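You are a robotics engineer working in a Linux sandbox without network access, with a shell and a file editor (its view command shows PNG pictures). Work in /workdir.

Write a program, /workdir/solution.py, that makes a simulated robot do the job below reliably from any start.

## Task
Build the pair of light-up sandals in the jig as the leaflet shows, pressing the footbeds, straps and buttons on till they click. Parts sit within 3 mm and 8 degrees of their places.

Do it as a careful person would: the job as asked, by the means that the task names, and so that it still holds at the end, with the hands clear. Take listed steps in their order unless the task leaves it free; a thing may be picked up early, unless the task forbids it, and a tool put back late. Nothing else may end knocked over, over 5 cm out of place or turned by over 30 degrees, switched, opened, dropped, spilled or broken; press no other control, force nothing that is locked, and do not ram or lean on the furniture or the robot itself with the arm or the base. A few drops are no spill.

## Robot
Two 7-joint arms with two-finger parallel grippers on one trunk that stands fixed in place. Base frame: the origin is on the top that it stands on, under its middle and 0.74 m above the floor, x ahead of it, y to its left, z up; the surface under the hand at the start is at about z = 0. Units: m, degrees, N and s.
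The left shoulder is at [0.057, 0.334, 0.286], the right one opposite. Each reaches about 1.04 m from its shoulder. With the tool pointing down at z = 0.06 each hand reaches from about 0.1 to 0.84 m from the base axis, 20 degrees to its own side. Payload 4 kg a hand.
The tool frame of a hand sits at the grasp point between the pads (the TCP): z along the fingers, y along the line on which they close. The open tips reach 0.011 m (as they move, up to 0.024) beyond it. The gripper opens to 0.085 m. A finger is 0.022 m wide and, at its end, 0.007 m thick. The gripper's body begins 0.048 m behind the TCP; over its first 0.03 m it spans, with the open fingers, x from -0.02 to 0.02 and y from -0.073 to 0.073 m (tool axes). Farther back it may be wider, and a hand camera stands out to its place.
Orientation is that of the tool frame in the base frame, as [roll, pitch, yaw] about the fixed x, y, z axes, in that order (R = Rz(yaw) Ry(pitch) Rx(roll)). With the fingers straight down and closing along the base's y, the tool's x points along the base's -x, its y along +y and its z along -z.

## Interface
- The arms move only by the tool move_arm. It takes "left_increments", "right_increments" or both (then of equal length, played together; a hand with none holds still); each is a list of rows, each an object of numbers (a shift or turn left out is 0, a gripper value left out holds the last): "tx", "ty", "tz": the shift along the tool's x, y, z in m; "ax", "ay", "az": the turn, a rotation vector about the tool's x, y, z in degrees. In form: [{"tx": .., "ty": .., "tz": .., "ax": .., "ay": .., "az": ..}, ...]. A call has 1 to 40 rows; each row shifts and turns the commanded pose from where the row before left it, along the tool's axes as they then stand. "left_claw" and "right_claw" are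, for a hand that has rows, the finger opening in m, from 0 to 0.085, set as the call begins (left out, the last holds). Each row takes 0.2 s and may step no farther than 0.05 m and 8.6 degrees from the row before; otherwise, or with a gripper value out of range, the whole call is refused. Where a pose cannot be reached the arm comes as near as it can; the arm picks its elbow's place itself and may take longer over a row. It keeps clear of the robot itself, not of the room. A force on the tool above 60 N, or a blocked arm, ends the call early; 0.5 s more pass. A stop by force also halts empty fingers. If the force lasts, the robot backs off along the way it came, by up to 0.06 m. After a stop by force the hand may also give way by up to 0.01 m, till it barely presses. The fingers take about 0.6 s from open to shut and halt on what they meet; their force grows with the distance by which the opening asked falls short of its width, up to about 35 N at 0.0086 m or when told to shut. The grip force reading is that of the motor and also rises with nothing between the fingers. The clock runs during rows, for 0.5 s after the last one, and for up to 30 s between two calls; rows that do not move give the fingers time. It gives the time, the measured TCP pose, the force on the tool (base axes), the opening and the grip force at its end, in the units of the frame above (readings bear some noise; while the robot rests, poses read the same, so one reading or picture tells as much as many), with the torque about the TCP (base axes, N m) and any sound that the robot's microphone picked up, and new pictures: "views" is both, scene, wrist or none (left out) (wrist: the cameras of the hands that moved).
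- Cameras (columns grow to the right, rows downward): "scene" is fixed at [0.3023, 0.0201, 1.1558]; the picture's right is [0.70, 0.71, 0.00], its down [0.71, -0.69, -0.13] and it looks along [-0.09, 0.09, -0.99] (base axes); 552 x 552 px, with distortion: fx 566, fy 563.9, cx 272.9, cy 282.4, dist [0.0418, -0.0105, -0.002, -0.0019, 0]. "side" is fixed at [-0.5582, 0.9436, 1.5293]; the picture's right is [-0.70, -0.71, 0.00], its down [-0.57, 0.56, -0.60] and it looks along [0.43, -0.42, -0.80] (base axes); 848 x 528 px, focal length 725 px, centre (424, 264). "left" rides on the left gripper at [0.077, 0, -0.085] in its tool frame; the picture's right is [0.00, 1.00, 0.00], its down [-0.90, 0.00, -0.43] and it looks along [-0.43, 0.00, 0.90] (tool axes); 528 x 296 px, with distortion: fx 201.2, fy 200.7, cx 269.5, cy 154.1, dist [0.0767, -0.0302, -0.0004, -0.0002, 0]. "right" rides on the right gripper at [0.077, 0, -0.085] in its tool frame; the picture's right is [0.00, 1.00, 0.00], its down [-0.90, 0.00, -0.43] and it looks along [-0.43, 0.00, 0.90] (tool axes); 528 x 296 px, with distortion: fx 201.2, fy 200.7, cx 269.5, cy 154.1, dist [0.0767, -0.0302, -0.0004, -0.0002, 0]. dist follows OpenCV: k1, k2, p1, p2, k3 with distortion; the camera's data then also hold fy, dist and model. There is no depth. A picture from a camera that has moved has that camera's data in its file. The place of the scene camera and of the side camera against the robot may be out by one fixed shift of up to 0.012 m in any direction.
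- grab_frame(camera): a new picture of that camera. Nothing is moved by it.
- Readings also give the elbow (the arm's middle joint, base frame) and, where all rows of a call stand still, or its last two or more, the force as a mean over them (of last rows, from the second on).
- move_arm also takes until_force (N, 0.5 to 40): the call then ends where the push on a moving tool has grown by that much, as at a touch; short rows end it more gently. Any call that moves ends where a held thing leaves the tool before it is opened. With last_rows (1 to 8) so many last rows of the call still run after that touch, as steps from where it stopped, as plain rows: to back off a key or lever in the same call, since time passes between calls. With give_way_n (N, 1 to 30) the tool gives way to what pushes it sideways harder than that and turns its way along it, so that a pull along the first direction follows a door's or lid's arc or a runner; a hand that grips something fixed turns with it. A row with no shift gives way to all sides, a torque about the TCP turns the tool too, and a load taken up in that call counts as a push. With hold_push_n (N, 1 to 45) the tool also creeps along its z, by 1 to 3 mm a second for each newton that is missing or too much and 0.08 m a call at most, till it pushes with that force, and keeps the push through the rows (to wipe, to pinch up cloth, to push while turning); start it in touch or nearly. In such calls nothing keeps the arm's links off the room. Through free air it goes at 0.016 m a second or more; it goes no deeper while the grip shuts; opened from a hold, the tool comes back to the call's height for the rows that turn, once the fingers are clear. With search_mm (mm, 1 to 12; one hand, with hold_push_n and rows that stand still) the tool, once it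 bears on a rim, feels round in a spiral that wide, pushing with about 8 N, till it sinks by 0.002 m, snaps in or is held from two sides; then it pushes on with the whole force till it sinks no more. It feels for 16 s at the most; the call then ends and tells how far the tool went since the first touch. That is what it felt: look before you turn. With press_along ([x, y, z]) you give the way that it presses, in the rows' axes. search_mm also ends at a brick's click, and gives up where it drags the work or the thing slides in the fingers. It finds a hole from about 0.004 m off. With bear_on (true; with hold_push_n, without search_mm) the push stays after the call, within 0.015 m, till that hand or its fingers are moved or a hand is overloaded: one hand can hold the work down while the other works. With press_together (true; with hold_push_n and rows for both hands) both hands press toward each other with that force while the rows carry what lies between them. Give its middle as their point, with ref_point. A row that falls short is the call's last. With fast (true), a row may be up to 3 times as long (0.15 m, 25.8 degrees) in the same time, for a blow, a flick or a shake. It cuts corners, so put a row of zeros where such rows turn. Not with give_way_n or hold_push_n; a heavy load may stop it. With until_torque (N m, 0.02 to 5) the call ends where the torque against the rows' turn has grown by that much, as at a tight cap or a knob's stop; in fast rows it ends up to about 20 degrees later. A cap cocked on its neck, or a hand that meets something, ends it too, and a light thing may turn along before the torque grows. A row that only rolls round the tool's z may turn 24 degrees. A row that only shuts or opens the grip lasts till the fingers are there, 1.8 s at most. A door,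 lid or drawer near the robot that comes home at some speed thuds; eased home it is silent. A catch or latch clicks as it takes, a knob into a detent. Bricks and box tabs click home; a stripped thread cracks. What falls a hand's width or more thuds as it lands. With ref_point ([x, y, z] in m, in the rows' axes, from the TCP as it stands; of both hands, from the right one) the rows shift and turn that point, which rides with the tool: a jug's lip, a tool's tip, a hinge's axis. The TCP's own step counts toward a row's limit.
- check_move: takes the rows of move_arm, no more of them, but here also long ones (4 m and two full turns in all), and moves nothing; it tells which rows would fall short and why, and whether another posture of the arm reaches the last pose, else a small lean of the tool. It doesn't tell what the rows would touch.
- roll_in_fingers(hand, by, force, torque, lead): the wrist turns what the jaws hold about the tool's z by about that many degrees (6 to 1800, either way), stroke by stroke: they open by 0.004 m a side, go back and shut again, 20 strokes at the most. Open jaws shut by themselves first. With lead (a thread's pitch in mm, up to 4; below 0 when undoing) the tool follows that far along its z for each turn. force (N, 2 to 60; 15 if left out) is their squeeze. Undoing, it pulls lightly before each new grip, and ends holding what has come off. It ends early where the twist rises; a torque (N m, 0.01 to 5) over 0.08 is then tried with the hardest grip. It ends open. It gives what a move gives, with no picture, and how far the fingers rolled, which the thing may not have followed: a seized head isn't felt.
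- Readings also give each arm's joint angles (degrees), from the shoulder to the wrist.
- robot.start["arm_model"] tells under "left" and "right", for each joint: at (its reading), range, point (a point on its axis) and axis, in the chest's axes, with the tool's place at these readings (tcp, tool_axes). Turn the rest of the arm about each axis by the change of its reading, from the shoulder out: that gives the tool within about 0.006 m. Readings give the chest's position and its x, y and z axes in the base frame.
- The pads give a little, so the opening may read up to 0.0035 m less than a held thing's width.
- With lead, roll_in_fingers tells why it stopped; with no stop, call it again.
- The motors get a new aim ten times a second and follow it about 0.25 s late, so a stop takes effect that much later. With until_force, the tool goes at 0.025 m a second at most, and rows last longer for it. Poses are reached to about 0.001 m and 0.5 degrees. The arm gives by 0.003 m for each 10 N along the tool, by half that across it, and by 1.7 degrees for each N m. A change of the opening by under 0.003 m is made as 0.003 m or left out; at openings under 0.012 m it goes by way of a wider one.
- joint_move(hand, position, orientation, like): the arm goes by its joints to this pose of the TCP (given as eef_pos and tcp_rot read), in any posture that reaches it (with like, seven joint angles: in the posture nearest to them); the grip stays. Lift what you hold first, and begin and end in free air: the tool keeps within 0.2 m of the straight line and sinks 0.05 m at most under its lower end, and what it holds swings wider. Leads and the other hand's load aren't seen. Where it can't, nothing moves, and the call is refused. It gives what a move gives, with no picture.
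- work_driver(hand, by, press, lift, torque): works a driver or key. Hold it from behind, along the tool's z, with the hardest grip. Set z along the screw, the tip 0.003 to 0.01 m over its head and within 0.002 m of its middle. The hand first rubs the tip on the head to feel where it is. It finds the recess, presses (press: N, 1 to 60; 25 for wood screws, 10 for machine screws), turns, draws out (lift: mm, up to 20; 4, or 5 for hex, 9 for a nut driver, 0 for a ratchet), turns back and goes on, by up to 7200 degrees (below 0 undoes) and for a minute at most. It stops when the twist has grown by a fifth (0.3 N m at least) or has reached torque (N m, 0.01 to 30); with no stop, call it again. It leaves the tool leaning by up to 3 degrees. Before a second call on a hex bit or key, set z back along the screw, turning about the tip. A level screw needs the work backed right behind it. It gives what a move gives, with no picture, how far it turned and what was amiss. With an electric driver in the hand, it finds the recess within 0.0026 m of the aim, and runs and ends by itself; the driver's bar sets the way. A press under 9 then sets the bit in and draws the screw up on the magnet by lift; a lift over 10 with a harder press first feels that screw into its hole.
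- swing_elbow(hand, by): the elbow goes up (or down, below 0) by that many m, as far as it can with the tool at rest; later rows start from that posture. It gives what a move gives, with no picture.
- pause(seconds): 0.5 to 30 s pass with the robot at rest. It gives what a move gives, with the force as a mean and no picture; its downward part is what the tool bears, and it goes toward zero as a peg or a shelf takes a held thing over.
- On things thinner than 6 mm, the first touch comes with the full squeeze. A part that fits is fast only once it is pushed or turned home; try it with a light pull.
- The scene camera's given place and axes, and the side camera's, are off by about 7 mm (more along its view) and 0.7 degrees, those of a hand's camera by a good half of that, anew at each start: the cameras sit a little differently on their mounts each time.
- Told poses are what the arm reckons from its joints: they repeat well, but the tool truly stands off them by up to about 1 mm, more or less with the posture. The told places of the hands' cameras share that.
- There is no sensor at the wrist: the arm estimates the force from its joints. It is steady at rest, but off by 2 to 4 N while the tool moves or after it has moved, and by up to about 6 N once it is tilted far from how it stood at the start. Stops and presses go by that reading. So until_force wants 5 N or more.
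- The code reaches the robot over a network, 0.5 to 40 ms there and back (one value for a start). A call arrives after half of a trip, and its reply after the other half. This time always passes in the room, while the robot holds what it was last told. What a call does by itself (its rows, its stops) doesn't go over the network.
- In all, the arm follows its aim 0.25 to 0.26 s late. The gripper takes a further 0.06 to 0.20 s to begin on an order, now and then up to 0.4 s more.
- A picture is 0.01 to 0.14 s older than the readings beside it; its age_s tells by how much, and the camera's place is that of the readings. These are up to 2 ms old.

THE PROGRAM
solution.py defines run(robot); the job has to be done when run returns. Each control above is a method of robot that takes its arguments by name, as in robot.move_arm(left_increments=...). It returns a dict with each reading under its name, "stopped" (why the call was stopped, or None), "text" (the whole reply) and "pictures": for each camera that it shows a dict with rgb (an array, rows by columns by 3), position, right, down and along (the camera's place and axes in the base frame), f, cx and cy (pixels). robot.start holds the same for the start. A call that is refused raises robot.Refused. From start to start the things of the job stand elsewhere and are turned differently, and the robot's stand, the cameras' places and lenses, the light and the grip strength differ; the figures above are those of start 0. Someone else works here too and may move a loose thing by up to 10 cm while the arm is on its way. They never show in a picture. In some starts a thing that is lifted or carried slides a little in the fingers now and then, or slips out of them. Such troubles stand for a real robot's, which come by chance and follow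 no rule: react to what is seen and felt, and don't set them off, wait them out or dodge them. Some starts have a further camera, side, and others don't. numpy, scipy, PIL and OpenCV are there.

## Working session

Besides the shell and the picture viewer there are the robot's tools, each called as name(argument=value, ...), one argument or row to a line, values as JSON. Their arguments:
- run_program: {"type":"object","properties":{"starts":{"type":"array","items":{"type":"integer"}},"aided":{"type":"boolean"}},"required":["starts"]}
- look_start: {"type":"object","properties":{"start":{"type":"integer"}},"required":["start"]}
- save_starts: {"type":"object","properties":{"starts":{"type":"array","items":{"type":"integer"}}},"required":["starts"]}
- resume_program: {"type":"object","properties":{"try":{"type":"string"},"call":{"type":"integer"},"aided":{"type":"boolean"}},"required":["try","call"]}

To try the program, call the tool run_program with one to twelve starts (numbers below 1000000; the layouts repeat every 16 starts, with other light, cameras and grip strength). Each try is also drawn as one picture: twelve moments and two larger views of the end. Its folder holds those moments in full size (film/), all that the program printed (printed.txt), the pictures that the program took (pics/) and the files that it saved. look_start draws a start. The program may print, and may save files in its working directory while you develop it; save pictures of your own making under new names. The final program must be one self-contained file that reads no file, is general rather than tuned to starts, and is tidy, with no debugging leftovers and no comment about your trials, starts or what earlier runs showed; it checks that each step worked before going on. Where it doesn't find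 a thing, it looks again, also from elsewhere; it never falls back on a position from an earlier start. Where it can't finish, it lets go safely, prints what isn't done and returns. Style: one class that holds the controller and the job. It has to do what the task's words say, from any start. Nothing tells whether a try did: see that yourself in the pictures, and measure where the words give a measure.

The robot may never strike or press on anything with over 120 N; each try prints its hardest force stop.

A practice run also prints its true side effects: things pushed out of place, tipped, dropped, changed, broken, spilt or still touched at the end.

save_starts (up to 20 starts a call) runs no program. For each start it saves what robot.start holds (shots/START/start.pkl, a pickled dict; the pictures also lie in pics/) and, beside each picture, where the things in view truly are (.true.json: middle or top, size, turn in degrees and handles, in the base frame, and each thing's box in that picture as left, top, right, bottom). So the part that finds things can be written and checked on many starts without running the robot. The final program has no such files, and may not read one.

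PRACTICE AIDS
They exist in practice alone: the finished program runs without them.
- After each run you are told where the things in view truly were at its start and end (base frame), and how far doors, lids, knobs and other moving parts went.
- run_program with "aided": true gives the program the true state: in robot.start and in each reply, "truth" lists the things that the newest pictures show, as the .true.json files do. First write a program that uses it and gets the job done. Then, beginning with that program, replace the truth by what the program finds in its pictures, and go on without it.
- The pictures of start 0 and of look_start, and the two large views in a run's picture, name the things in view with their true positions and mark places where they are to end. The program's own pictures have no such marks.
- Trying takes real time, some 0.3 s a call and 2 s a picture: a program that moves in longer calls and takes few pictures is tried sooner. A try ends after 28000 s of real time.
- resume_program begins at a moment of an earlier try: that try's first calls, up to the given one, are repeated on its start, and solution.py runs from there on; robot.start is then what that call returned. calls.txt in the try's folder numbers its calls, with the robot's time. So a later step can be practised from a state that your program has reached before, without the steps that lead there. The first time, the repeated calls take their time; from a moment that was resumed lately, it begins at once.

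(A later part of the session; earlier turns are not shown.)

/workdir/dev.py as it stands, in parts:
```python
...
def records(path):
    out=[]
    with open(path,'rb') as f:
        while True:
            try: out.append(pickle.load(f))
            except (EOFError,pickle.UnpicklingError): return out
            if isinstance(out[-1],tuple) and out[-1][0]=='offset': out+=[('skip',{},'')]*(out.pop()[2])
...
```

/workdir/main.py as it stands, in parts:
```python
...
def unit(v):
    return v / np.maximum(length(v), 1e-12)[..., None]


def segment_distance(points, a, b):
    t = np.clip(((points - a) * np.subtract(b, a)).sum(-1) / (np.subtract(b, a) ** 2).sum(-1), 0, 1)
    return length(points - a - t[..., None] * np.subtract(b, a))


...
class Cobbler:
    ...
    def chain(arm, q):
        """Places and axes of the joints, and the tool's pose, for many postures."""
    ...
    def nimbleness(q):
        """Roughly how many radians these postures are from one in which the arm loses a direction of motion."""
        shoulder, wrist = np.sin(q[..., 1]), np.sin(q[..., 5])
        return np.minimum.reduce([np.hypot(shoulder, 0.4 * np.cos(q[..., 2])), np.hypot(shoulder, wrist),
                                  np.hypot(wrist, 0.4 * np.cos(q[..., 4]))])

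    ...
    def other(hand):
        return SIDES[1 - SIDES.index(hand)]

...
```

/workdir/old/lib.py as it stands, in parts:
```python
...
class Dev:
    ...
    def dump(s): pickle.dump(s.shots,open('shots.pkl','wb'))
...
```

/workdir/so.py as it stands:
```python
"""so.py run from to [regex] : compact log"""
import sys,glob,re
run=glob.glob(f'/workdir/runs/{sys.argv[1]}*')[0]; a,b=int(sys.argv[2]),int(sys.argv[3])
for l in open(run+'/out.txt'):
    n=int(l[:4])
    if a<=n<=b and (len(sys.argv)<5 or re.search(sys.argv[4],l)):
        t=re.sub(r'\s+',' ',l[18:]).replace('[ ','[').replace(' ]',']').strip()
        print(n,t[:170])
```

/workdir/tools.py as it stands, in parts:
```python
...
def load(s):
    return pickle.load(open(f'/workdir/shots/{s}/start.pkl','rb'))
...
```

```bash
cd /workdir; python3 so.py 015 711 880 | cut -c1-150
```

```text
711 fit see_support q0.96 d [0.35 0.78 -0.03] [0. -0. -0.11] at [276.99 -83.93 10.44] -89.6
711 fit inspect q0.00 d [-0. 0. -0.] [-0. 0. -0.] at [318.49 -83.61 15.46] -89.6
711 > install ==== left left footbed
711 > search
711 > travel left [424.34 511.36 194.75] yaw -60 lean 0
711 > travel right [329.8 -329.9 450.] yaw 180 lean 0
714 > search
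714 > travel left [98.43 152.62 183.85] yaw -60 lean 20
716 > search
716 > travel left [486.86 -277.71 188.83] yaw -90 lean 15
718 > pick [296.96 -330.76] -93 worth 0.53
718 > travel left [247.03 -328.14 133.78] yaw 177 lean 0
718 > travel left [247.03 -328.14 133.78] yaw -3 lean 0
722 pick l z133.5 err [0.27 0.04 -0.28] F [-1.8, 1.3, -2.4] w85.1 g 0.1
723 fit look_again q0.90 d [-0.15 -0.25 -0.] [0. -0. -0.01] at [296.72 -330.6 -0.] -93.0
724 pick l z45.3 err [-0.19 -0.23 -0.13] F [0.7, 1.2, -1.2] w49.9 g 0.0
725 fit pick q0.97 d [-0.05 -0.55 0.] [0. -0. -0.17] at [296.18 -330.52 -0.] -93.2
726 pick l z45.6 err [0.35 -0.55 0.17] F [0.8, 1.5, -1.2] w49.9 g 0.1
727 pick l z23.6 err [-0.05 0.05 -0.18] F [-0.2, -0.2, 0.0] w49.9 g 0.1
728 grasp l z23.7 err [0. 0. 0.] F [0.2, 0.8, -0.5] w41.6 g 4.2 {'stopped': 'stopped in row 4 (left hand): the held thing left the tool; the commanded
729 grasp l z23.8 err [0. 0. 0.1] F [0.2, 0.8, -0.2] w39.7 g 6.7
730 grasp l z23.8 err [0. 0. 0.1] F [0.2, 0.9, -0.3] w38.1 g 14.2
731 grasp l z23.8 err [-0.1 0. 0.1] F [0.4, 0.8, -0.3] w37.1 g 21.0
732 grasp l z23.9 err [-0.1 0. 0.2] F [0.0, 0.9, -0.1] w36.5 g 31.9
733 pick l z33.5 err [0.1 -0.4 -0.2] F [-1.6, 2.6, -2.7] w36.5 g 32.5
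734 pick l z133.8 err [-0.4 0.3 0.1] F [-0.1, 0.9, -2.9] w36.5 g 31.6
735 fit see_load q0.53 d [0.54 1.62 -4.] [-4.38 0.03 0.13] at [297.47 -330.73 105.9] -93.1
735 > set_aside
735 > travel left [252.86 -209.7 133.86] yaw -0 lean 5
738 set_aside l z36.0 err [-0.36 0.3 0.14] F [-1.7, 1.6, 0.3] w36.5 g 32.0
739 set_aside l z24.5 err [0. 0. 0.] F [1.3, 1.2, -0.4] w36.5 g 32.1 {'stopped': "stopped in row 9 (left hand): the force on the tool changed by as mu
740 let_go l z25.0 err [0. 0. 0.5] F [1.2, 1.9, -2.0] w49.6 g 0.1
741 let_go l z40.5 err [0.2 -0.1 1.] F [-0.8, 4.7, -4.3] w49.6 g 0.1
742 rise l z130.4 err [-0.7 0.1 0.8] F [-0.3, 2.4, -2.2] w49.6 g 0.0
742 > pick [306.63 -210.38] -90 worth 1.00
742 > travel left [301.63 -210.38 136.27] yaw -0 lean 0
744 pick l z136.3 err [0.07 0.18 0.03] F [-3.0, 0.5, -1.7] w85.1 g 0.1
746 pick l z48.0 err [-0.26 0.42 0.08] F [-0.7, 0.0, -2.8] w52.5 g 0.0
747 fit pick q0.94 d [-0.12 -0.12 -0.] [0. 0. -0.23] at [304.53 -210.23 -0.] -90.5
748 pick l z48.2 err [-0.03 0.18 0.28] F [-0.7, 0.1, -3.0] w52.5 g 0.1
749 pick l z26.4 err [0.27 -0.62 0.13] F [-0.3, 0.5, 0.6] w52.5 g 0.0
750 grasp l z26.3 err [0.17 -0.32 0.03] F [-0.6, -0.5, 1.1] w43.5 g 3.3
751 grasp l z26.7 err [0.17 -0.32 0.43] F [-0.5, -0.3, 1.4] w41.6 g 8.3
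752 grasp l z26.9 err [0.27 -0.32 0.63] F [-0.2, -0.4, 1.1] w40.3 g 15.5
753 grasp l z26.9 err [0.27 -0.12 0.63] F [-0.7, 0.3, 3.0] w39.7 g 20.6
754 grasp l z27.0 err [0.27 -0.12 0.73] F [-0.6, 0.0, 2.9] w39.2 g 31.3
755 pick l z36.6 err [-0.03 -0.02 0.33] F [-0.4, 1.5, -0.9] w39.2 g 31.3
756 pick l z135.6 err [-0.23 0.38 -0.67] F [1.0, 1.6, -0.9] w39.2 g 31.9
757 fit see_load q0.50 d [1.96 0.57 -0.04] [-0.14 0.01 -0.17] at [304.57 -211.88 108.57] -90.9
757 > place
757 > travel left [270.53 24.78 137.02] yaw 0 lean 0
759 fit see_load q0.52 d [-0.11 -0.24 -0.02] [-0.04 0.05 0.2] at [275.91 23.18 110.56] -89.7
759 fit see_support q1.00 d [-0.44 -0.45 0.] [-0. -0. -0.29] at [275.47 23.23 10.32] -90.1
760 place l z62.9 err [0.28 0.12 -0.35] F [0.7, 0.2, 0.3] w45.1 g 34.9
761 fit see_load q0.41 d [-0.78 0.04 0.03] [-0.33 -0.07 -0.56] at [275.69 24.21 35.88] -90.7
761 fit see_support q0.94 d [-0.04 -0.18 -0.07] [0. 0. 0.25] at [275.29 23.26 10.25] -89.9
761 > enter home z 51.2
762 enter l z59.1 err [0.27 0.48 0.57] F [0.3, 2.5, 1.0] w46.4 g 34.7
763 sink l z57.3 err [-0.03 0.16 0.38] F [0.2, 1.9, 0.4] w46.4 g 34.3
764 sink l z55.7 err [0.37 -0.01 0.38] F [-0.2, 2.4, 2.1] w46.4 g 34.1
765 sink l z53.5 err [0.45 -0.44 -0.22] F [0.3, 1.0, 0.9] w46.4 g 34.5
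766 sink l z53.4 err [0.56 -0.56 1.28] F [0.1, -0.3, 2.0] w46.4 g 35.2
767 press l z52.4 err [0.46 -0.46 1.28] F [0.0, 0.1, 3.8] w46.4 g 34.6
768 press l z51.9 err [0.56 -0.56 1.78] F [0.7, -1.1, 4.5] w46.4 g 34.8
769 press l z51.0 err [0.86 -0.56 1.88] F [0.7, -1.2, 4.8] w46.4 g 34.7
770 press l z50.9 err [0.86 -0.66 2.78] F [-0.1, -0.7, 8.4] w46.4 g 34.8
771 press l z50.9 err [0.96 -0.66 3.78] F [-0.3, -0.4, 10.6] w46.4 g 34.9
772 press l z50.8 err [0.96 -0.66 4.68] F [-0.8, 0.3, 13.0] w46.4 g 34.6
773 press l z50.8 err [1.06 -0.66 5.68] F [-1.0, 0.7, 15.3] w46.4 g 35.1
774 press l z50.7 err [1.06 -0.66 6.58] F [-1.0, 0.8, 15.5] w46.4 g 34.4
775 press l z50.7 err [1.06 -0.76 7.58] F [-1.3, 1.4, 17.8] w46.4 g 34.6
776 press l z50.5 err [1.16 -0.76 8.38] F [-1.5, 2.0, 19.9] w46.4 g 35.0
777 press l z49.7 err [0.56 -1.06 8.58] F [-1.7, 2.6, 21.8] w46.4 g 34.7 {'heard': 'snap'}
778 press l z49.7 err [0.56 -1.06 9.58] F [-1.1, 3.0, 22.8] w46.4 g 34.9
779 press l z49.7 err [0.56 -1.06 10.58] F [-1.8, 3.4, 25.1] w46.4 g 34.2
780 press l z49.7 err [0.56 -1.06 11.58] F [-2.2, 3.9, 27.5] w46.4 g 34.8
781 press l z49.6 err [0.46 -1.06 12.48] F [-2.3, 3.9, 28.8] w46.4 g 35.0
782 press l z49.9 err [0.66 -1.06 0.8] F [0.8, -0.6, 3.2] w46.4 g 35.6
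783 let_go l z49.0 err [0.16 -0.16 -0.1] F [0.2, -0.1, 1.1] w52.0 g 0.1
784 let_go l z63.9 err [0.26 0.04 -0.2] F [-0.3, 2.5, -1.6] w52.0 g 0.1
785 rise l z130.6 err [0.26 -0.06 0.22] F [-1.0, 0.8, -3.2] w52.0 g 0.1
786 fit see_support q0.92 d [-0.49 0.35 -0.03] [0.01 -0. 0.16] at [275.64 23.75 10.22] -89.7
786 fit inspect q0.58 d [0.09 -0.58 -0.11] [0. 0. 0.51] at [275.06 23.67 24.11] -89.2
786 > install ==== right right footbed
786 > pick [250.97 258.2] -90 worth 0.57
786 > travel right [245.97 258.21 136.27] yaw -0 lean 0
786 > travel left [304.5 444.21 450.] yaw -155 lean 0
789 pick r z136.7 err [-0.17 0.09 0.43] F [0.3, 0.6, 0.5] w85.1 g 0.2
791 pick r z48.0 err [-0.39 -0.04 0.08] F [-1.5, 0.5, 0.3] w52.5 g 0.2
792 fit pick q0.96 d [-0.14 -0.18 0.] [0. -0. -0.12] at [251.31 257.69 0.] -90.0
793 pick r z48.3 err [-0.11 -0.09 0.38] F [-1.5, 0.5, 0.4] w52.5 g 0.1
794 pick r z26.0 err [-0.21 -0.19 -0.27] F [-0.9, 0.5, 2.2] w52.5 g 0.0
795 grasp r z26.5 err [-0.11 -0.09 0.23] F [-0.9, 0.6, 2.9] w43.5 g 3.2
796 grasp r z26.6 err [-0.01 -0.09 0.33] F [-1.1, 0.4, 3.1] w41.6 g 9.0
797 grasp r z26.8 err [-0.01 -0.09 0.53] F [-1.3, -0.2, 4.6] w40.3 g 15.0
798 grasp r z26.9 err [-0.01 0.01 0.63] F [-1.3, -0.2, 4.7] w39.7 g 21.4
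799 grasp r z27.0 err [-0.01 0.01 0.73] F [-1.4, -0.4, 5.1] w39.2 g 32.1
800 pick r z37.0 err [-0.01 0.21 0.73] F [-0.2, 0.7, -0.6] w39.2 g 31.5
801 pick r z136.3 err [-0.21 -0.09 0.03] F [-0.3, 1.6, 0.4] w39.2 g 31.7
802 fit see_load q0.27 d [0.4 -0.05 -0.07] [-0.49 0.11 1.79] at [251.06 257.15 109.23] -88.3
802 > place
802 > travel right [271.91 -82.95 137.] yaw 1 lean 0
804 fit see_load q0.27 d [0.1 -0.71 -0.07] [-0.14 -0.22 -1.73] at [276.1 -83.41 109.83] -91.2
804 fit see_support q1.00 d [0.98 -0.17 0.] [-0. -0. -0.32] at [276.78 -83.94 10.34] -89.8
805 place r z63.8 err [0.16 -0.3 0.56] F [0.2, 1.1, 1.2] w45.1 g 35.0
806 fit see_load q0.25 d [-0.05 0.25 0.04] [-0.7 0.17 1.53] at [277.11 -84.11 36.84] -88.0
806 fit see_support q0.93 d [-0.2 -0.11 0.17] [0.01 -0. 0.09] at [276.67 -83.74 10.51] -89.7
806 > enter home z 51.5
807 enter r z59.1 err [-0.13 0.41 0.3] F [-0.1, 0.3, 1.6] w46.4 g 35.1
808 sink r z57.1 err [-0.11 0.26 -0.1] F [-0.4, 0.0, 1.1] w46.4 g 34.2
809 sink r z56.2 err [-0.12 0.17 0.6] F [-0.7, 0.2, 1.5] w46.4 g 35.0
810 sink r z53.7 err [-0.04 0.22 -0.3] F [-0.2, 0.1, 2.4] w46.4 g 34.8
811 sink r z52.8 err [-0.2 0.13 0.4] F [0.1, 0.3, 2.6] w46.4 g 35.0
812 press r z51.6 err [-0.1 0.03 0.2] F [0.4, 0.7, 2.4] w46.4 g 34.9
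813 press r z51.5 err [0. 0.13 1.1] F [0.2, 0.5, 5.1] w46.4 g 34.8
814 press r z51.5 err [0. 0.13 2.1] F [-0.2, 0.0, 7.9] w46.4 g 35.2
815 press r z51.4 err [0.1 0.23 3.] F [-0.6, -0.3, 10.5] w46.4 g 34.2
816 press r z51.4 err [0.3 0.23 4.] F [-1.0, -0.7, 13.1] w46.4 g 35.1
817 press r z51.3 err [0.3 0.33 4.9] F [-1.5, -1.3, 15.8] w46.4 g 34.8
818 press r z51.2 err [0.4 0.33 5.8] F [-1.9, -1.5, 18.3] w46.4 g 34.9
819 press r z51.2 err [0.4 0.33 6.8] F [-1.9, -1.4, 18.1] w46.4 g 34.6
820 press r z51.1 err [0.4 0.33 7.7] F [-2.4, -2.1, 20.8] w46.4 g 35.0
821 press r z50.2 err [-0.2 0.33 7.8] F [-2.7, -2.6, 22.5] w46.4 g 34.4 {'heard': 'snap'}
822 press r z50.2 err [-0.2 0.33 8.8] F [-2.3, -2.7, 23.3] w46.4 g 34.8
823 press r z50.2 err [-0.2 0.33 9.8] F [-2.6, -2.8, 25.5] w46.4 g 34.8
824 press r z50.2 err [-0.3 0.43 10.8] F [-3.0, -3.5, 28.6] w46.4 g 35.1
825 press r z50.1 err [-0.3 0.43 11.7] F [-3.5, -3.8, 31.0] w46.4 g 34.8
826 press r z50.0 err [-0.3 0.43 12.6] F [-3.8, -4.3, 33.3] w46.4 g 34.3
827 press r z50.2 err [-0.2 0.43 0.7] F [0.2, 0.1, 5.2] w46.4 g 34.9
828 let_go r z49.3 err [-0.3 0.43 -0.2] F [0.8, 1.0, 1.9] w52.0 g 0.1
829 let_go r z64.9 err [-0.2 0.43 0.4] F [-0.6, 1.0, -0.4] w52.0 g 0.1
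830 rise r z130.4 err [-0.5 0.03 0.35] F [-1.0, 1.3, -0.8] w52.0 g 0.0
831 fit see_support q0.97 d [-0.21 0.13 -0.02] [0. -0. -0.03] at [276.8 -83.53 10.49] -89.7
831 fit inspect q0.89 d [-0.08 -0.31 -0.14] [0. 0. 0.05] at [276.48 -83.43 24.35] -89.7
831 > install ==== left toe strap
831 > pick [239.96 349.46] 131 worth 0.40
831 > travel right [239.96 349.46 164.84] yaw -49 lean 0
833 pick r z164.9 err [-0.16 -0.36 0.06] F [-0.3, -0.4, 1.2] w85.1 g 0.1
835 pick r z115.4 err [0.08 -0.23 -0.04] F [0.1, 1.0, 1.6] w30.4 g 0.1
836 fit pick q0.56 d [0.41 0.16 0.] [0. 0. 0.05] at [240.04 349.04 -0.] 130.6
837 pick r z115.6 err [0.46 -0.44 0.16] F [0.1, 0.8, 1.6] w30.4 g 0.0
838 pick r z54.5 err [-0.04 -0.14 -0.34] F [-0.9, 1.7, 1.7] w30.4 g 0.1
839 grasp r z54.8 err [-0.04 -0.14 -0.04] F [-1.2, 1.0, 2.2] w20.8 g 1.4
840 grasp r z55.1 err [-0.24 -0.24 0.26] F [-1.5, 0.8, 2.7] w18.9 g 5.2
841 grasp r z55.2 err [-0.24 -0.14 0.36] F [-1.4, 1.0, 4.2] w16.8 g 13.3
842 grasp r z55.2 err [-0.14 -0.14 0.36] F [-1.5, 0.9, 4.3] w16.0 g 18.4
843 grasp r z55.2 err [-0.14 -0.14 0.36] F [-1.5, 0.9, 4.5] w14.7 g 34.8
844 pick r z65.0 err [0.46 0.16 0.16] F [-0.1, 1.4, -0.4] w14.7 g 34.6
845 pick r z164.4 err [0.36 -0.24 -0.44] F [-0.8, 0.9, 0.9] w14.7 g 34.7
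846 fit see_load q0.38 d [0.92 -0.64 -0.04] [0.14 0.32 -0.21] at [240.2 349.87 109.16] 130.2
846 > place
846 > travel right [314.58 22.04 165.24] yaw -90 lean 0
848 fit see_load q0.36 d [-0.32 0.22 -0.01] [0.23 0.01 -0.31] at [315.39 22.83 110.56] 90.0
848 fit see_support q0.97 d [0.22 0.99 -0.03] [0. 0. 0.42] at [276.97 22.96 10.34] -89.5
849 place r z91.7 err [-0.28 0.09 0.19] F [-0.9, 0.8, 1.7] w22.1 g 34.9
850 fit see_load q0.30 d [0.46 -1.57 0.01] [-0.15 -0.07 0.78] at [317.95 23.71 36.47] 91.2
850 fit see_support q0.98 d [-0.42 -0.67 0.] [-0. 0. -0.03] at [276.3 23.38 10.35] -89.6
850 > enter home z 73.5
851 enter r z86.7 err [-0.31 -0.4 -0.21] F [-0.9, 1.1, 3.1] w22.4 g 34.5
852 sink r z85.5 err [-0.15 -0.14 0.19] F [-1.5, 1.9, 2.3] w22.4 g 35.2
853 sink r z83.8 err [-0.22 0.23 0.09] F [-1.5, 1.3, 2.4] w22.4 g 34.7
854 sink r z82.5 err [-0.26 0.17 0.39] F [-0.2, 0.8, 2.7] w22.4 g 34.5
855 sink r z80.1 err [-0.31 0.23 -0.41] F [0.0, 0.2, 0.8] w22.4 g 34.8
856 press r z80.0 err [-0.41 0.23 0.49] F [-0.3, 0.2, 1.1] w22.4 g 34.9
857 press r z78.9 err [-0.01 -0.07 0.39] F [0.2, 0.8, 1.0] w22.4 g 34.7
858 press r z77.8 err [-0.01 -0.27 0.29] F [0.1, 0.7, 1.0] w22.4 g 35.1
859 press r z76.6 err [-0.01 -0.07 0.09] F [-0.8, 1.1, 1.7] w22.4 g 34.6
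860 press r z75.9 err [0.09 -0.07 0.39] F [-0.3, 1.6, 2.2] w22.4 g 34.7
861 press r z75.7 err [0.09 -0.07 1.19] F [-0.3, 1.3, 4.2] w22.4 g 34.4
862 press r z75.5 err [0.39 0.23 1.99] F [-0.6, 0.9, 6.3] w22.4 g 35.2
863 press r z75.3 err [0.59 0.33 2.79] F [-1.1, 0.9, 8.1] w22.4 g 34.9
864 press r z75.3 err [0.69 0.53 3.79] F [-1.1, 1.1, 8.0] w22.4 g 35.1
865 press r z75.3 err [0.49 0.63 4.79] F [-0.6, 0.6, 10.1] w22.4 g 34.9
866 press r z75.1 err [0.99 0.63 5.59] F [-2.2, 1.4, 12.0] w22.4 g 34.5
867 press r z75.0 err [0.99 0.63 6.49] F [-1.8, 1.3, 14.0] w22.4 g 35.1
868 press r z75.0 err [1.09 0.73 7.49] F [-2.1, 0.9, 16.0] w22.4 g 34.6
869 press r z74.9 err [0.99 0.93 8.39] F [-2.5, 0.4, 18.1] w22.4 g 35.1
870 press r z74.8 err [1.09 1.03 9.29] F [-2.9, -0.3, 20.2] w22.4 g 34.7
871 press r z74.7 err [1.29 1.33 10.19] F [-3.2, -0.5, 21.9] w22.4 g 34.4
872 press r z73.7 err [0.89 1.03 10.19] F [-1.5, -1.4, 21.1] w22.4 g 35.1 {'heard': 'snap'}
873 press r z73.7 err [0.89 1.03 11.19] F [-2.7, -1.4, 23.2] w22.4 g 34.7
874 press r z73.7 err [0.89 1.03 12.19] F [-3.1, -1.9, 25.3] w22.4 g 35.3
875 press r z73.9 err [0.59 0.33 0.7] F [1.0, 3.9, 0.4] w22.4 g 34.6
876 let_go r z73.3 err [-0.01 -0.37 0.1] F [-0.4, 1.6, 1.2] w30.4 g 0.1
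877 let_go r z88.6 err [-0.31 -0.17 0.4] F [1.2, 0.8, 0.7] w30.4 g 0.2
878 rise r z132.8 err [-0.11 -0.37 -0.22] F [-1.3, 1.4, 0.2] w30.4 g 0.0
879 fit see_support q0.93 d [1.13 0.08 -0.05] [0. 0. -0.25] at [276.39 22.24 10.3] -89.8
879 fit inspect q0.55 d [-0.83 -0.31 0.05] [0. 0. 0.49] at [315.47 23.21 18.27] -89.3
879 > install ==== right toe strap
879 > pick [440.8 -463.5] 145 worth 0.20
879 > travel right [440.8 -463.5 164.84] yaw -35 lean 0
```

```bash
cd /workdir; python3 so.py 015 880 1125 | grep -v "^[0-9]* sink\|let_go\|rise" | cut -c1-130 | awk '{ if ($2=="press" && $0 !~ /heard/) {k++; if (k%3) next}; print}'
```

```text
881 pick r z164.8 err [0.3 -0.1 -0.04] F [-0.5, 1.3, 0.3] w85.1 g 0.1
883 pick r z115.7 err [-0.38 0.11 0.26] F [-0.3, 0.8, 1.1] w29.6 g 0.1
884 fit pick q0.56 d [0.24 0.01 0.] [-0. -0. 0.04] at [439.38 -464.08 0.] 145.2
885 pick r z116.0 err [-0.08 -0.02 0.56] F [-0.2, 0.7, 1.1] w29.6 g 0.1
886 pick r z54.5 err [-0.48 0.28 -0.34] F [-0.6, 0.6, 0.5] w29.6 g 0.1
887 grasp r z54.6 err [0.02 0.28 -0.24] F [0.3, 1.5, 0.3] w20.8 g 1.6
888 grasp r z54.9 err [0.02 0.28 0.06] F [0.3, 1.6, 1.0] w18.9 g 5.4
889 grasp r z55.0 err [0.02 0.28 0.16] F [0.7, 1.5, 0.4] w16.8 g 13.6
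890 grasp r z55.1 err [-0.28 0.38 0.26] F [0.2, 1.7, 2.3] w16.0 g 17.9
891 grasp r z55.1 err [-0.18 0.38 0.26] F [0.2, 1.7, 2.3] w14.7 g 34.8
892 pick r z64.4 err [0.02 -0.22 -0.44] F [-0.8, 0.1, -0.8] w14.7 g 34.4
893 pick r z164.6 err [0.12 0.28 -0.24] F [-1.4, 0.5, -0.4] w14.7 g 34.6
894 fit see_load q0.36 d [0.81 -0.49 -0.02] [0.34 0.29 -0.44] at [439.54 -463.12 109.48] 144.6
894 > place
894 > travel right [317.61 -83.34 165.11] yaw 91 lean 0
896 fit see_load q0.40 d [-0.27 0.24 -0.04] [0.38 -0.4 0.09] at [317.18 -83.08 109.95] -89.4
896 fit see_support q0.92 d [-0.55 -0.17 -0.03] [0. -0. -0.1] at [277.29 -83.92 10.38] -89.7
897 place r z91.4 err [-0.07 0.01 -0.05] F [-0.8, 0.5, 0.7] w22.1 g 34.7
898 fit see_load q0.31 d [0.29 -1.39 -0.02] [-0.06 -0.22 0.58] at [315.21 -84.09 36.24] -89.0
898 fit see_support q0.96 d [0.35 -0.11 -0.01] [0. 0. -0.04] at [277.19 -84.27 10.36] -89.7
898 > enter home z 73.5
899 enter r z86.9 err [-0.09 -0.18 0.03] F [-1.6, 0.9, 1.3] w22.4 g 34.4
904 enter r z83.6 err [0.07 0.41 -0.87] F [0.0, 1.7, -0.6] w22.4 g 35.2
905 enter r z86.7 err [-0.59 0.12 -0.17] F [-0.6, 1.7, -0.2] w22.4 g 35.0
910 enter r z83.8 err [-0.28 -0.16 -0.67] F [-1.0, 1.0, 0.5] w22.4 g 34.9
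911 enter r z87.0 err [-0.29 -0.28 0.14] F [-1.1, 1.4, 0.5] w22.4 g 34.6
916 enter r z84.1 err [-0.07 0.16 -0.36] F [-1.1, 0.1, 0.4] w22.4 g 34.6
917 enter r z87.3 err [0.03 0.27 0.44] F [0.0, 0.6, 0.2] w22.4 g 34.3
922 enter r z84.2 err [0.05 -0.46 -0.26] F [-1.0, 0.3, 0.6] w22.4 g 34.9
923 enter r z87.1 err [-0.11 -0.13 0.23] F [-0.4, 0.1, 0.1] w22.4 g 34.5
928 enter r z84.6 err [0.24 0.25 0.13] F [0.1, 1.0, -0.1] w22.4 g 34.4
929 enter r z86.7 err [-0.07 -0.03 -0.15] F [-1.1, 1.0, -0.3] w22.4 g 34.7
934 enter r z84.5 err [0.17 -0.04 0.04] F [-1.5, 0.0, -0.6] w22.4 g 34.8
935 enter r z86.4 err [-0.21 0.17 -0.48] F [-0.9, 0.7, -0.2] w22.4 g 34.5
942 press r z77.4 err [-0.22 -0.49 -0.08] F [-0.8, 1.5, 1.2] w22.4 g 35.0
945 press r z75.3 err [-0.42 -0.59 0.82] F [-4.3, 0.5, 3.6] w22.4 g 34.3
948 press r z75.0 err [-0.62 -0.59 3.52] F [-3.8, -0.9, 8.7] w22.4 g 34.8
951 press r z74.7 err [-0.32 -0.39 6.22] F [-5.4, -2.1, 16.7] w22.4 g 34.9
953 press r z73.7 err [-0.92 -0.79 7.22] F [-5.5, -2.6, 19.3] w22.4 g 34.8 {'heard': 'snap'}
955 press r z73.7 err [-0.82 -0.79 9.22] F [-6.8, -3.0, 24.1] w22.4 g 35.0
958 press r z72.2 err [-1.02 -0.39 10.72] F [-7.9, -3.8, 27.3] w22.4 g 34.7
961 press r z69.4 err [-0.92 0.21 10.92] F [-7.7, -4.0, 27.5] w22.1 g 35.1
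964 press r z66.6 err [-1.12 0.61 11.12] F [-7.8, -2.5, 27.6] w22.1 g 34.8
967 press r z63.3 err [-1.02 0.91 10.82] F [-6.3, -2.0, 26.8] w22.1 g 35.1
970 press r z61.3 err [-1.12 1.01 1.] F [-3.2, 1.5, 3.3] w22.1 g 35.3
974 fit see_support q0.95 d [-0.23 -0.29 -0.06] [0. -0. 0.14] at [276.89 -84.05 10.3] -89.6
974 fit inspect q0.60 d [0.85 -0.19 0.04] [0. -0. -0.05] at [316.1 -84.58 18.29] -89.6
974 > install ==== left instep strap
974 > pick [77.65 246.74] -7 worth 0.37
974 > travel right [77.21 243.29 142.21] yaw -97 lean 36
977 pick r z141.9 err [-0.01 -0.09 -0.31] F [-1.6, 0.8, 0.3] w85.1 g 0.1
979 pick r z104.0 err [0.1 0.23 0.29] F [-2.6, 1.4, 0.9] w63.2 g 0.1
980 fit pick q0.57 d [0.3 1.56 0.] [-0. -0. -0.31] at [79.91 249.54 0.] -7.3
981 pick r z103.7 err [0.13 0.11 -0.01] F [-2.2, 1.4, 0.5] w63.2 g 0.1
982 pick r z32.6 err [-0.17 0.71 0.39] F [-2.1, 0.7, 0.6] w63.2 g 0.0
983 grasp r z32.7 err [-0.17 0.71 0.49] F [-2.0, 1.1, 1.0] w54.7 g 1.5
984 grasp r z32.7 err [-0.17 0.71 0.49] F [-2.1, 0.8, 1.3] w51.5 g 2.3
985 grasp r z33.1 err [-0.27 0.61 0.89] F [-2.2, 0.8, 2.4] w48.0 g 5.6
986 pick r z42.7 err [-0.47 0.01 0.49] F [-2.5, 1.5, -2.0] w48.0 g 5.2
987 pick r z143.2 err [0.13 0.41 0.99] F [-2.1, 1.6, 0.8] w48.0 g 5.1
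988 fit see_load q0.42 d [-0.54 0.93 1.33] [-1.17 -0.03 0.23] at [79.56 250.37 111.43] -7.2
988 > set_aside
988 > travel right [332.94 176.02 141.68] yaw -135 lean 37
991 set_aside r z43.8 err [0.06 0.38 0.12] F [-1.5, 2.3, 0.2] w48.0 g 5.1
992 set_aside r z32.9 err [0. 0. 0.] F [-1.9, 0.9, 0.1] w48.3 g 6.3 {'stopped': "stopped in row 8 (right hand): the force on the t
995 > pick [335.73 179.57] -45 worth 1.00
995 > travel right [335.73 179.57 175.84] yaw 135 lean 0
997 pick r z175.5 err [-0.13 0.43 -0.34] F [0.0, 0.7, 0.0] w85.1 g 0.0
999 pick r z137.4 err [-0.52 -0.4 0.06] F [-0.6, 0.6, 0.3] w30.1 g 0.0
1000 fit pick q0.90 d [-0.14 0.04 -0.] [0. -0. 0.47] at [334.95 176.83 -0.] -44.9
1001 pick r z137.4 err [-0.45 -0.53 0.06] F [-0.4, 1.0, 0.4] w30.1 g 0.1
1002 pick r z65.0 err [0.25 -0.13 -0.84] F [-0.5, 1.3, 0.7] w30.1 g 0.0
1003 grasp r z65.3 err [0.25 -0.03 -0.54] F [-0.7, 1.3, 1.2] w20.8 g 2.4
1004 grasp r z65.5 err [0.25 -0.03 -0.34] F [-0.6, 1.3, 1.3] w18.4 g 5.6
1005 grasp r z65.6 err [0.15 -0.03 -0.24] F [-0.5, 1.3, 1.0] w16.8 g 10.8
1006 grasp r z65.6 err [0.15 -0.13 -0.24] F [-0.5, 1.3, 0.8] w15.7 g 21.4
1007 pick r z75.0 err [-0.05 -0.43 -0.84] F [-1.4, 0.8, -1.1] w15.7 g 21.9
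1008 pick r z175.6 err [-0.25 -0.13 -0.24] F [-0.8, -0.7, -0.5] w15.7 g 21.4
1009 fit see_load q0.48 d [2.59 0.11 -0.02] [-0.12 0.11 0.07] at [336.39 175.01 109.98] -44.9
1009 > place
1009 > travel right [272.5 25.27 175.62] yaw 90 lean 0
1011 fit see_load q0.63 d [0.13 -0.71 -0.04] [0.09 0.29 -1.8] at [271.97 22.42 109.65] -91.5
1011 fit see_support q0.90 d [0.41 1.01 0.02] [0. -0. 0.16] at [276.81 22.26 10.21] -89.7
1012 place r z101.5 err [-0.52 -0.24 -0.25] F [-0.9, 1.0, -0.2] w22.1 g 34.6
1013 fit see_load q0.25 d [-0.9 -1.33 -0.04] [0.15 -0.76 1.78] at [271.87 22.78 35.82] -88.1
1013 fit see_support q0.95 d [0.19 -0.25 0.05] [0. -0. 0.13] at [276.57 22.07 10.26] -89.5
1013 > enter home z 83.8
1014 enter r z96.6 err [-0.47 -0.45 -0.59] F [-1.3, 0.9, 0.7] w22.4 g 34.9
1019 enter r z94.6 err [-0.61 -0.06 -0.19] F [0.7, 0.4, 0.7] w22.4 g 35.0
1020 enter r z96.8 err [0.37 -0.45 -0.38] F [-1.0, 0.5, 0.7] w22.4 g 35.2
1024 enter r z96.6 err [0.14 -0.18 0.22] F [-1.2, 1.0, -0.4] w22.4 g 34.6
1025 enter r z97.5 err [-0.1 0.25 0.3] F [-0.4, 1.2, -0.8] w22.4 g 34.4
1032 press r z91.2 err [0.37 1.84 3.39] F [-1.8, 3.1, 8.3] w22.4 g 34.5
1035 press r z90.0 err [0.37 2.84 5.19] F [-1.5, 3.7, 10.2] w22.4 g 35.0
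1038 press r z88.8 err [0.27 4.04 6.99] F [-1.8, 5.6, 13.4] w22.4 g 34.6
1041 press r z88.0 err [0.27 5.24 9.19] F [-2.7, 5.6, 17.7] w22.4 g 34.9
1044 press r z87.6 err [0.67 5.74 11.79] F [-2.5, 4.0, 24.1] w22.4 g 35.0
1050 fit see_support q0.89 d [-0.06 -0.21 -0.02] [-0. -0. -0.62] at [276.36 22.13 10.23] -90.1
1050 fit inspect q0.86 d [2.02 0.04 0.03] [0. 0. 0.78] at [273.39 20.13 18.16] -89.4
1050 > install ==== right instep strap
1050 > pick [425.07 -182.02] 109 worth 0.65
1050 > travel right [425.07 -182.02 175.84] yaw 109 lean 0
1052 pick r z175.7 err [0.33 -0.28 -0.14] F [0.0, 1.8, -0.6] w85.1 g 0.1
1054 pick r z137.5 err [-0.02 -0.27 0.16] F [-1.7, 1.0, 1.1] w30.1 g 0.0
1055 fit pick q0.88 d [0.42 -0.13 -0.] [0. 0. -0.15] at [425.52 -183.09 -0.] 108.4
1056 pick r z137.8 err [0.08 -0.61 0.46] F [-1.6, 1.0, 1.2] w30.1 g 0.0
1057 pick r z64.9 err [0.08 -0.41 -0.94] F [-1.3, 0.8, 3.4] w30.1 g 0.1
1058 grasp r z65.3 err [0.18 -0.31 -0.54] F [-1.2, 0.7, 3.9] w20.0 g 3.3
1059 grasp r z65.4 err [0.18 -0.31 -0.44] F [-1.3, 0.8, 3.7] w18.9 g 6.1
1060 grasp r z65.7 err [0.18 -0.11 -0.14] F [-1.2, 0.9, 3.6] w17.3 g 11.6
1061 grasp r z65.7 err [0.18 -0.11 -0.14] F [-1.4, 0.9, 3.3] w15.7 g 21.1
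1062 pick r z75.6 err [0.08 -0.11 -0.24] F [-1.4, 0.5, 0.0] w15.7 g 21.4
1063 pick r z175.6 err [-0.02 -0.41 -0.24] F [-1.1, 1.2, -0.5] w15.7 g 21.3
1064 fit see_load q0.58 d [-1.02 0.4 -0.05] [-0.04 -0.26 -1.37] at [425.29 -184.48 109.85] 107.1
1064 > place
1064 > travel right [274.18 -83.31 175.75] yaw 91 lean 0
1066 fit see_load q0.62 d [-0.18 0.16 -0.04] [0.03 -0.54 -0.29] at [273.56 -84.53 110.32] 90.1
1066 fit see_support q0.97 d [-0.65 0.81 -0.02] [0. -0. 0.28] at [277.64 -83.94 10.35] -89.6
1067 place r z101.8 err [0. -0.33 -0.22] F [-0.6, 1.1, -0.6] w21.6 g 34.5
1068 fit see_load q0.23 d [-1.05 -2.31 0.02] [0.16 0.74 1.04] at [276.8 -85.22 36.04] 91.3
1068 fit see_support q0.96 d [0.34 -0.17 0.03] [0. -0. 0.1] at [277.47 -84.28 10.37] -89.5
1068 > enter home z 84.0
1069 enter r z97.3 err [0.18 0.01 -0.14] F [0.6, 0.3, 0.6] w22.4 g 34.6
1074 press r z90.6 err [-0.34 0.49 0.55] F [-1.5, 1.9, 3.7] w22.4 g 35.1
1077 press r z87.6 err [-0.74 0.39 0.55] F [-0.3, 0.9, 2.9] w22.4 g 34.4
1080 press r z86.2 err [-0.54 0.19 2.15] F [-0.6, -0.1, 7.5] w22.4 g 35.0
1083 press r z85.8 err [-0.34 0.39 4.75] F [-1.5, -0.4, 13.0] w22.4 g 35.2
1086 press r z84.4 err [-0.74 -1.21 6.35] F [-3.5, -2.6, 19.1] w22.4 g 34.7 {'heard': 'snap'}
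1087 press r z84.3 err [-0.74 -1.21 7.25] F [-3.8, -3.0, 21.7] w22.4 g 34.7
1090 press r z84.3 err [-0.74 -1.11 10.25] F [-4.7, -4.1, 29.3] w22.4 g 35.3
1093 press r z80.3 err [-0.84 -0.41 9.25] F [-7.1, -3.0, 25.8] w22.1 g 34.8
1096 press r z79.4 err [-0.74 -0.11 11.35] F [-7.8, -4.2, 30.4] w22.1 g 34.6
1099 press r z77.0 err [-0.74 -0.41 11.95] F [-7.8, -4.4, 31.0] w22.1 g 34.8
1105 fit see_support q0.98 d [-0.72 -0.16 -0.02] [0. -0. -0.34] at [277.31 -83.56 10.36] -89.8
1105 fit inspect q0.94 d [0.91 -0.01 0.01] [0. 0. 1.29] at [274.3 -84.47 18.26] -88.6
1105 > install ==== left heel strap
1105 > pick [346.49 452.98] 127 worth 0.54
1105 > travel left [338.5 446.96 157.46] yaw -143 lean 0
1105 > travel right [329.8 -329.9 450.] yaw 180 lean 0
1108 pick l z157.8 err [-0. 0.24 0.34] F [0.6, 2.9, -0.8] w84.8 g 0.1
1110 pick l z106.9 err [0.04 -0.48 -0.26] F [0.1, 1.7, 0.3] w62.7 g 0.0
1111 fit pick q0.58 d [-0.17 -0.31 -0.] [-0. -0. -0.91] at [346.72 454.34 -0.] 126.8
1112 pick l z107.1 err [-0.21 -0.46 -0.06] F [-0.7, 1.5, 0.2] w62.7 g 0.0
1113 pick l z46.9 err [0.09 0.14 -0.56] F [0.7, 1.0, 0.7] w62.7 g 0.0
1114 grasp l z47.0 err [0.09 0.14 -0.46] F [-0.4, 1.3, 0.9] w53.6 g 1.1
1115 grasp l z47.1 err [0.09 0.14 -0.36] F [-0.6, 1.4, 1.0] w50.4 g 3.0
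1116 grasp l z47.5 err [0.39 -0.16 0.04] F [-0.4, 1.1, 1.5] w48.0 g 4.8
1117 pick l z56.9 err [-0.51 -0.56 -0.56] F [-0.5, 1.3, -1.9] w48.0 g 5.0
1118 pick l z157.0 err [-0.01 -0.46 -0.46] F [1.5, -0.1, -0.9] w48.0 g 4.8
1119 fit see_load q0.58 d [0.03 -1.44 0.1] [-0.04 -0. 0.27] at [347.66 454.67 109.6] 127.2
1119 > place
1119 > travel left [221.6 23.32 157.42] yaw -0 lean 0
1122 NOTE heel strap for the left sandal: the hand can't get to its seat
```

```bash
cd /workdir; cat > t8.py <<'EOF'
import sys,glob,types,numpy as np,dev,main,pickle
from main import *
rows=[]
for d in sorted(glob.glob('runs/0*')):
    try: L=dev.records(d+'/log.pkl')
    except FileNotFoundError: continue
    if not L or not isinstance(L[0],tuple): continue
    c=Cobbler(types.SimpleNamespace(start=L[0][2])); last=L[0][2]; fresh=True
    for i,(n,kw,out) in enumerate(L):
        if n=='skip': fresh=False
        if n=='joint_move' and fresh and 'like' in kw:
            h=kw['hand']; a=np.radians(last[h+'_joint angles']); b=np.radians(kw['like'])
            rows.append((d[5:8],i,h,not isinstance(out,str),a,b,c.arms[h],last[h+'_finger_force'],None if isinstance(out,str) else out['time']-last['time'], np.radians(last[c.other(h)+'_joint angles'])))
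        if isinstance(out,dict) and 'left_eef_pos' in out: last=out; fresh=True
pickle.dump(rows,open('tmp/jm.pkl','wb'))
EOF
python3 t8.py; cat > t9.py <<'EOF'
import pickle,numpy as np,dev
from main import *
rows=pickle.load(open('tmp/jm.pkl','rb')); F=[]
for run,i,h,ok,a,b,arm,g,dt,o in rows:
    q=np.linspace(a,b,60); T=Cobbler.chain(arm,q)[2]; p=T[:,:3,3]
    tilt=np.degrees(np.arccos(-T[:,2,2].clip(-1,1)))
    F.append((ok,g>1.5,segment_distance(p,p[0],p[-1]+1e-6).max(),p[:,2].min()-p[[0,-1],2].min(),p[:,2].max()-p[[0,-1],2].max(),tilt.max(),tilt.max()-tilt[[0,-1]].max(),Cobbler.nimbleness(q).min(),np.degrees(abs(b-a)).max(),a[1]*b[1]<0,int(run),i))
F=np.array(F,float); print(len(F),F[:,0].sum())
print('ok held dev sink rise tilt dtilt nimble maxq cross')
for name,m in (('ok',F[:,0]==1),('ref',F[:,0]==0),('ok held',(F[:,0]==1)&(F[:,1]==1))):
    print(name,m.sum()); print(np.percentile(F[m],[0,5,50,95,100],axis=0)[:,:10])
print(F[(F[:,0]==1)&(F[:,1]==1)&((F[:,9]==1)|(F[:,6]>3))])
print(F[(F[:,0]==0)][np.argsort(F[F[:,0]==0][:,6])][:15])
EOF
python3 t9.py
```

```text
766 421.0
ok held dev sink rise tilt dtilt nimble maxq cross
ok 421
[[  1.     0.     0.    -0.01   0.     0.04   0.     0.05   1.01   0.  ]
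 [  1.     0.     0.    -0.     0.     0.11   0.     0.21   5.89   0.  ]
 [  1.     0.     0.02   0.     0.     3.25   0.     0.43  57.29   0.  ]
 [  1.     1.     0.08   0.     0.    32.54   4.56   0.76 183.88   1.  ]
 [  1.     1.     0.17   0.     0.03  38.46  25.41   0.83 323.11   1.  ]]
ref 345
[[  0.     0.     0.02   0.     0.    13.91   0.     0.    36.78   0.  ]
 [  0.     1.     0.05   0.     0.    20.37   0.     0.02  45.91   1.  ]
 [  0.     1.     0.1    0.     0.04  31.79   2.41   0.05  65.73   1.  ]
 [  0.     1.     0.15   0.     0.11  38.12  10.98   0.12  88.78   1.  ]
 [  0.     1.     0.16   0.     0.13  45.41  15.29   0.66 209.08   1.  ]]
ok held 72
[[  1.     1.     0.    -0.     0.     0.09   0.     0.12   4.68   0.  ]
 [  1.     1.     0.    -0.     0.     0.13   0.     0.29  12.79   0.  ]
 [  1.     1.     0.02   0.     0.     0.38   0.     0.52  30.33   0.  ]
 [  1.     1.     0.05   0.     0.    36.21   0.17   0.69  79.85   0.  ]
 [  1.     1.     0.06   0.     0.01  38.46   0.27   0.79 127.27   1.  ]]
[[  1.     1.     0.02   0.     0.    36.12   0.     0.4   30.37   1.    14.   153.  ]
 [  1.     1.     0.02   0.     0.    36.1    0.     0.4   39.62   1.    14.   154.  ]
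 [  1.     1.     0.03   0.     0.    32.18   0.     0.12  37.36   1.    15.   676.  ]]
[[  0.     0.     0.02   0.     0.    20.01   0.     0.66  67.34   0.     7.    20.  ]
 [  0.     1.     0.04   0.     0.    20.4    0.     0.09  73.35   0.    14.   337.  ]
 [  0.     1.     0.04   0.     0.    20.37   0.     0.09  73.35   0.    14.   338.  ]
 [  0.     1.     0.04   0.     0.    17.93   0.     0.01  57.97   0.    14.   339.  ]
 [  0.     1.     0.04   0.     0.    20.36   0.     0.08  73.35   0.    14.   340.  ]
 [  0.     1.     0.04   0.     0.    20.37   0.     0.08  73.35   0.    14.   341.  ]
 [  0.     1.     0.1    0.     0.    35.86   0.     0.06  73.35   1.    14.   342.  ]
 [  0.     1.     0.03   0.     0.    29.77   0.     0.12  36.78   1.    15.   675.  ]
 [  0.     1.     0.06   0.     0.    30.99   0.     0.03  44.81   1.    15.   396.  ]
 [  0.     1.     0.06   0.     0.    32.     0.     0.03  46.17   1.    15.   388.  ]
 [  0.     1.     0.06   0.     0.    36.21   0.     0.02  41.81   1.    15.   391.  ]
 [  0.     1.     0.06   0.     0.    36.31   0.     0.06  48.71   1.    15.   401.  ]
 [  0.     1.     0.07   0.     0.    41.59   0.     0.02  46.16   1.    15.   390.  ]
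 [  0.     1.     0.05   0.     0.    32.57   0.     0.01  41.5    1.    15.   601.  ]
 [  0.     1.     0.08   0.     0.    39.28   0.     0.08  58.7    1.    15.   404.  ]]
```

```bash
cd /workdir; cat > t9.py <<'EOF'
import pickle,numpy as np,dev
from main import *
rows=pickle.load(open('tmp/jm.pkl','rb')); F=[]
for run,i,h,ok,a,b,arm,g,dt,o in rows:
    q=np.linspace(a,b,60); T=Cobbler.chain(arm,q)[2]; p=T[:,:3,3]
    gv=T[:,2,:3]; ang=lambda u,v:np.degrees(np.arccos((u*v).sum(-1).clip(-1,1)))
    s=np.linspace(0,1,60)[:,None]; 
    F.append((ok,g>1.5,ang(gv,gv[0]).max(),ang(gv[0],gv[-1]),np.minimum(ang(gv,gv[0]),ang(gv,gv[-1])).max(),ang(gv,unit(gv[0]*(1-s)+s*gv[-1])).max(),ang(gv[0],-Z),ang(gv[-1],-Z),Cobbler.nimbleness(q).min(),int(run),i))
F=np.array(F,float)
print('ok held fromstart ends nearer slerp t0 t1 nimble')
m=(F[:,0]==1)&(F[:,1]==1); print(F[m][np.argsort(-F[m][:,2])][:14])
m=(F[:,0]==0); print(F[m][np.argsort(F[m][:,2])][:14])
EOF
python3 t9.py
```

```text
ok held fromstart ends nearer slerp t0 t1 nimble
[[  1.     1.    45.97  45.97  28.54  18.06  29.32  18.03   0.62  14.   260.  ]
 [  1.     1.    34.88  34.88  17.39   1.81   5.47  29.46   0.68  14.   259.  ]
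 [  1.     1.    33.07  33.07  16.54   2.64  38.35   5.61   0.4   14.   258.  ]
 [  1.     1.    32.1   32.1   17.15   8.46  32.11   0.33   0.27  15.   677.  ]
 [  1.     1.    30.26  30.26  15.95   5.57   8.23  36.1    0.4   14.   154.  ]
 [  1.     1.    30.25  30.25  15.77   5.42  36.12   8.34   0.4   14.   153.  ]
 [  1.     1.    17.27  17.27   8.58   0.21  17.93  27.08   0.71  14.   256.  ]
 [  1.     1.    14.1   14.1    6.99   3.02  18.4   32.18   0.12  15.   676.  ]
 [  1.     1.    13.81  13.81   6.89   0.64  26.97  38.46   0.39  14.   257.  ]
 [  1.     1.     9.84   9.84   4.86   0.28   6.08  13.86   0.31  15.   349.  ]
 [  1.     1.     8.8    8.8    4.37   0.47   0.18   8.63   0.37  15.   337.  ]
 [  1.     1.     5.52   5.52   2.77   0.5    8.52   6.03   0.37  15.   339.  ]
 [  1.     1.     4.85   4.85   2.43   0.31  13.69  18.54   0.26  15.   652.  ]
 [  1.     1.     4.46   4.46   2.2    0.19   0.13   4.58   0.79  15.   736.  ]]
[[   0.      1.      7.87    7.87    7.45    6.71   13.69   11.93    0.07   15.    351.  ]
 [   0.      1.      9.38    5.85    9.38   11.94    6.08    0.27    0.09   15.    348.  ]
 [   0.      1.     11.89    8.48   11.89   15.86    8.52    0.24    0.08   15.    338.  ]
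 [   0.      1.     12.57   12.52    6.93    4.69   13.69   23.98    0.08   15.    425.  ]
 [   0.      1.     13.45   13.45   13.05   18.77   18.4     7.23    0.12   15.    666.  ]
 [   0.      1.     13.59   13.59    6.85   10.94   13.69    0.27    0.07   15.    350.  ]
 [   0.      1.     13.94    9.13   13.78   13.44    0.04    9.11    0.15   15.   1121.  ]
 [   0.      1.     14.17    5.89   14.17   15.96    6.08    0.24    0.15   15.    340.  ]
 [   0.      1.     14.21   13.22    7.74    6.79   13.69   24.1     0.08   15.    439.  ]
 [   0.      1.     14.27   14.21   11.28    8.89    6.08   11.78    0.13   15.    346.  ]
 [   0.      1.     14.46   13.08    8.03    7.4     6.08   15.59    0.16   15.    341.  ]
 [   0.      1.     14.69   14.3     7.25    5.12   18.4    29.7     0.13   15.    663.  ]
 [   0.      1.     14.81    8.44   14.81   16.16   18.4    11.25    0.12   15.    667.  ]
 [   0.      1.     14.95   14.95    7.59    2.98   18.4    29.77    0.12   15.    675.  ]]
```

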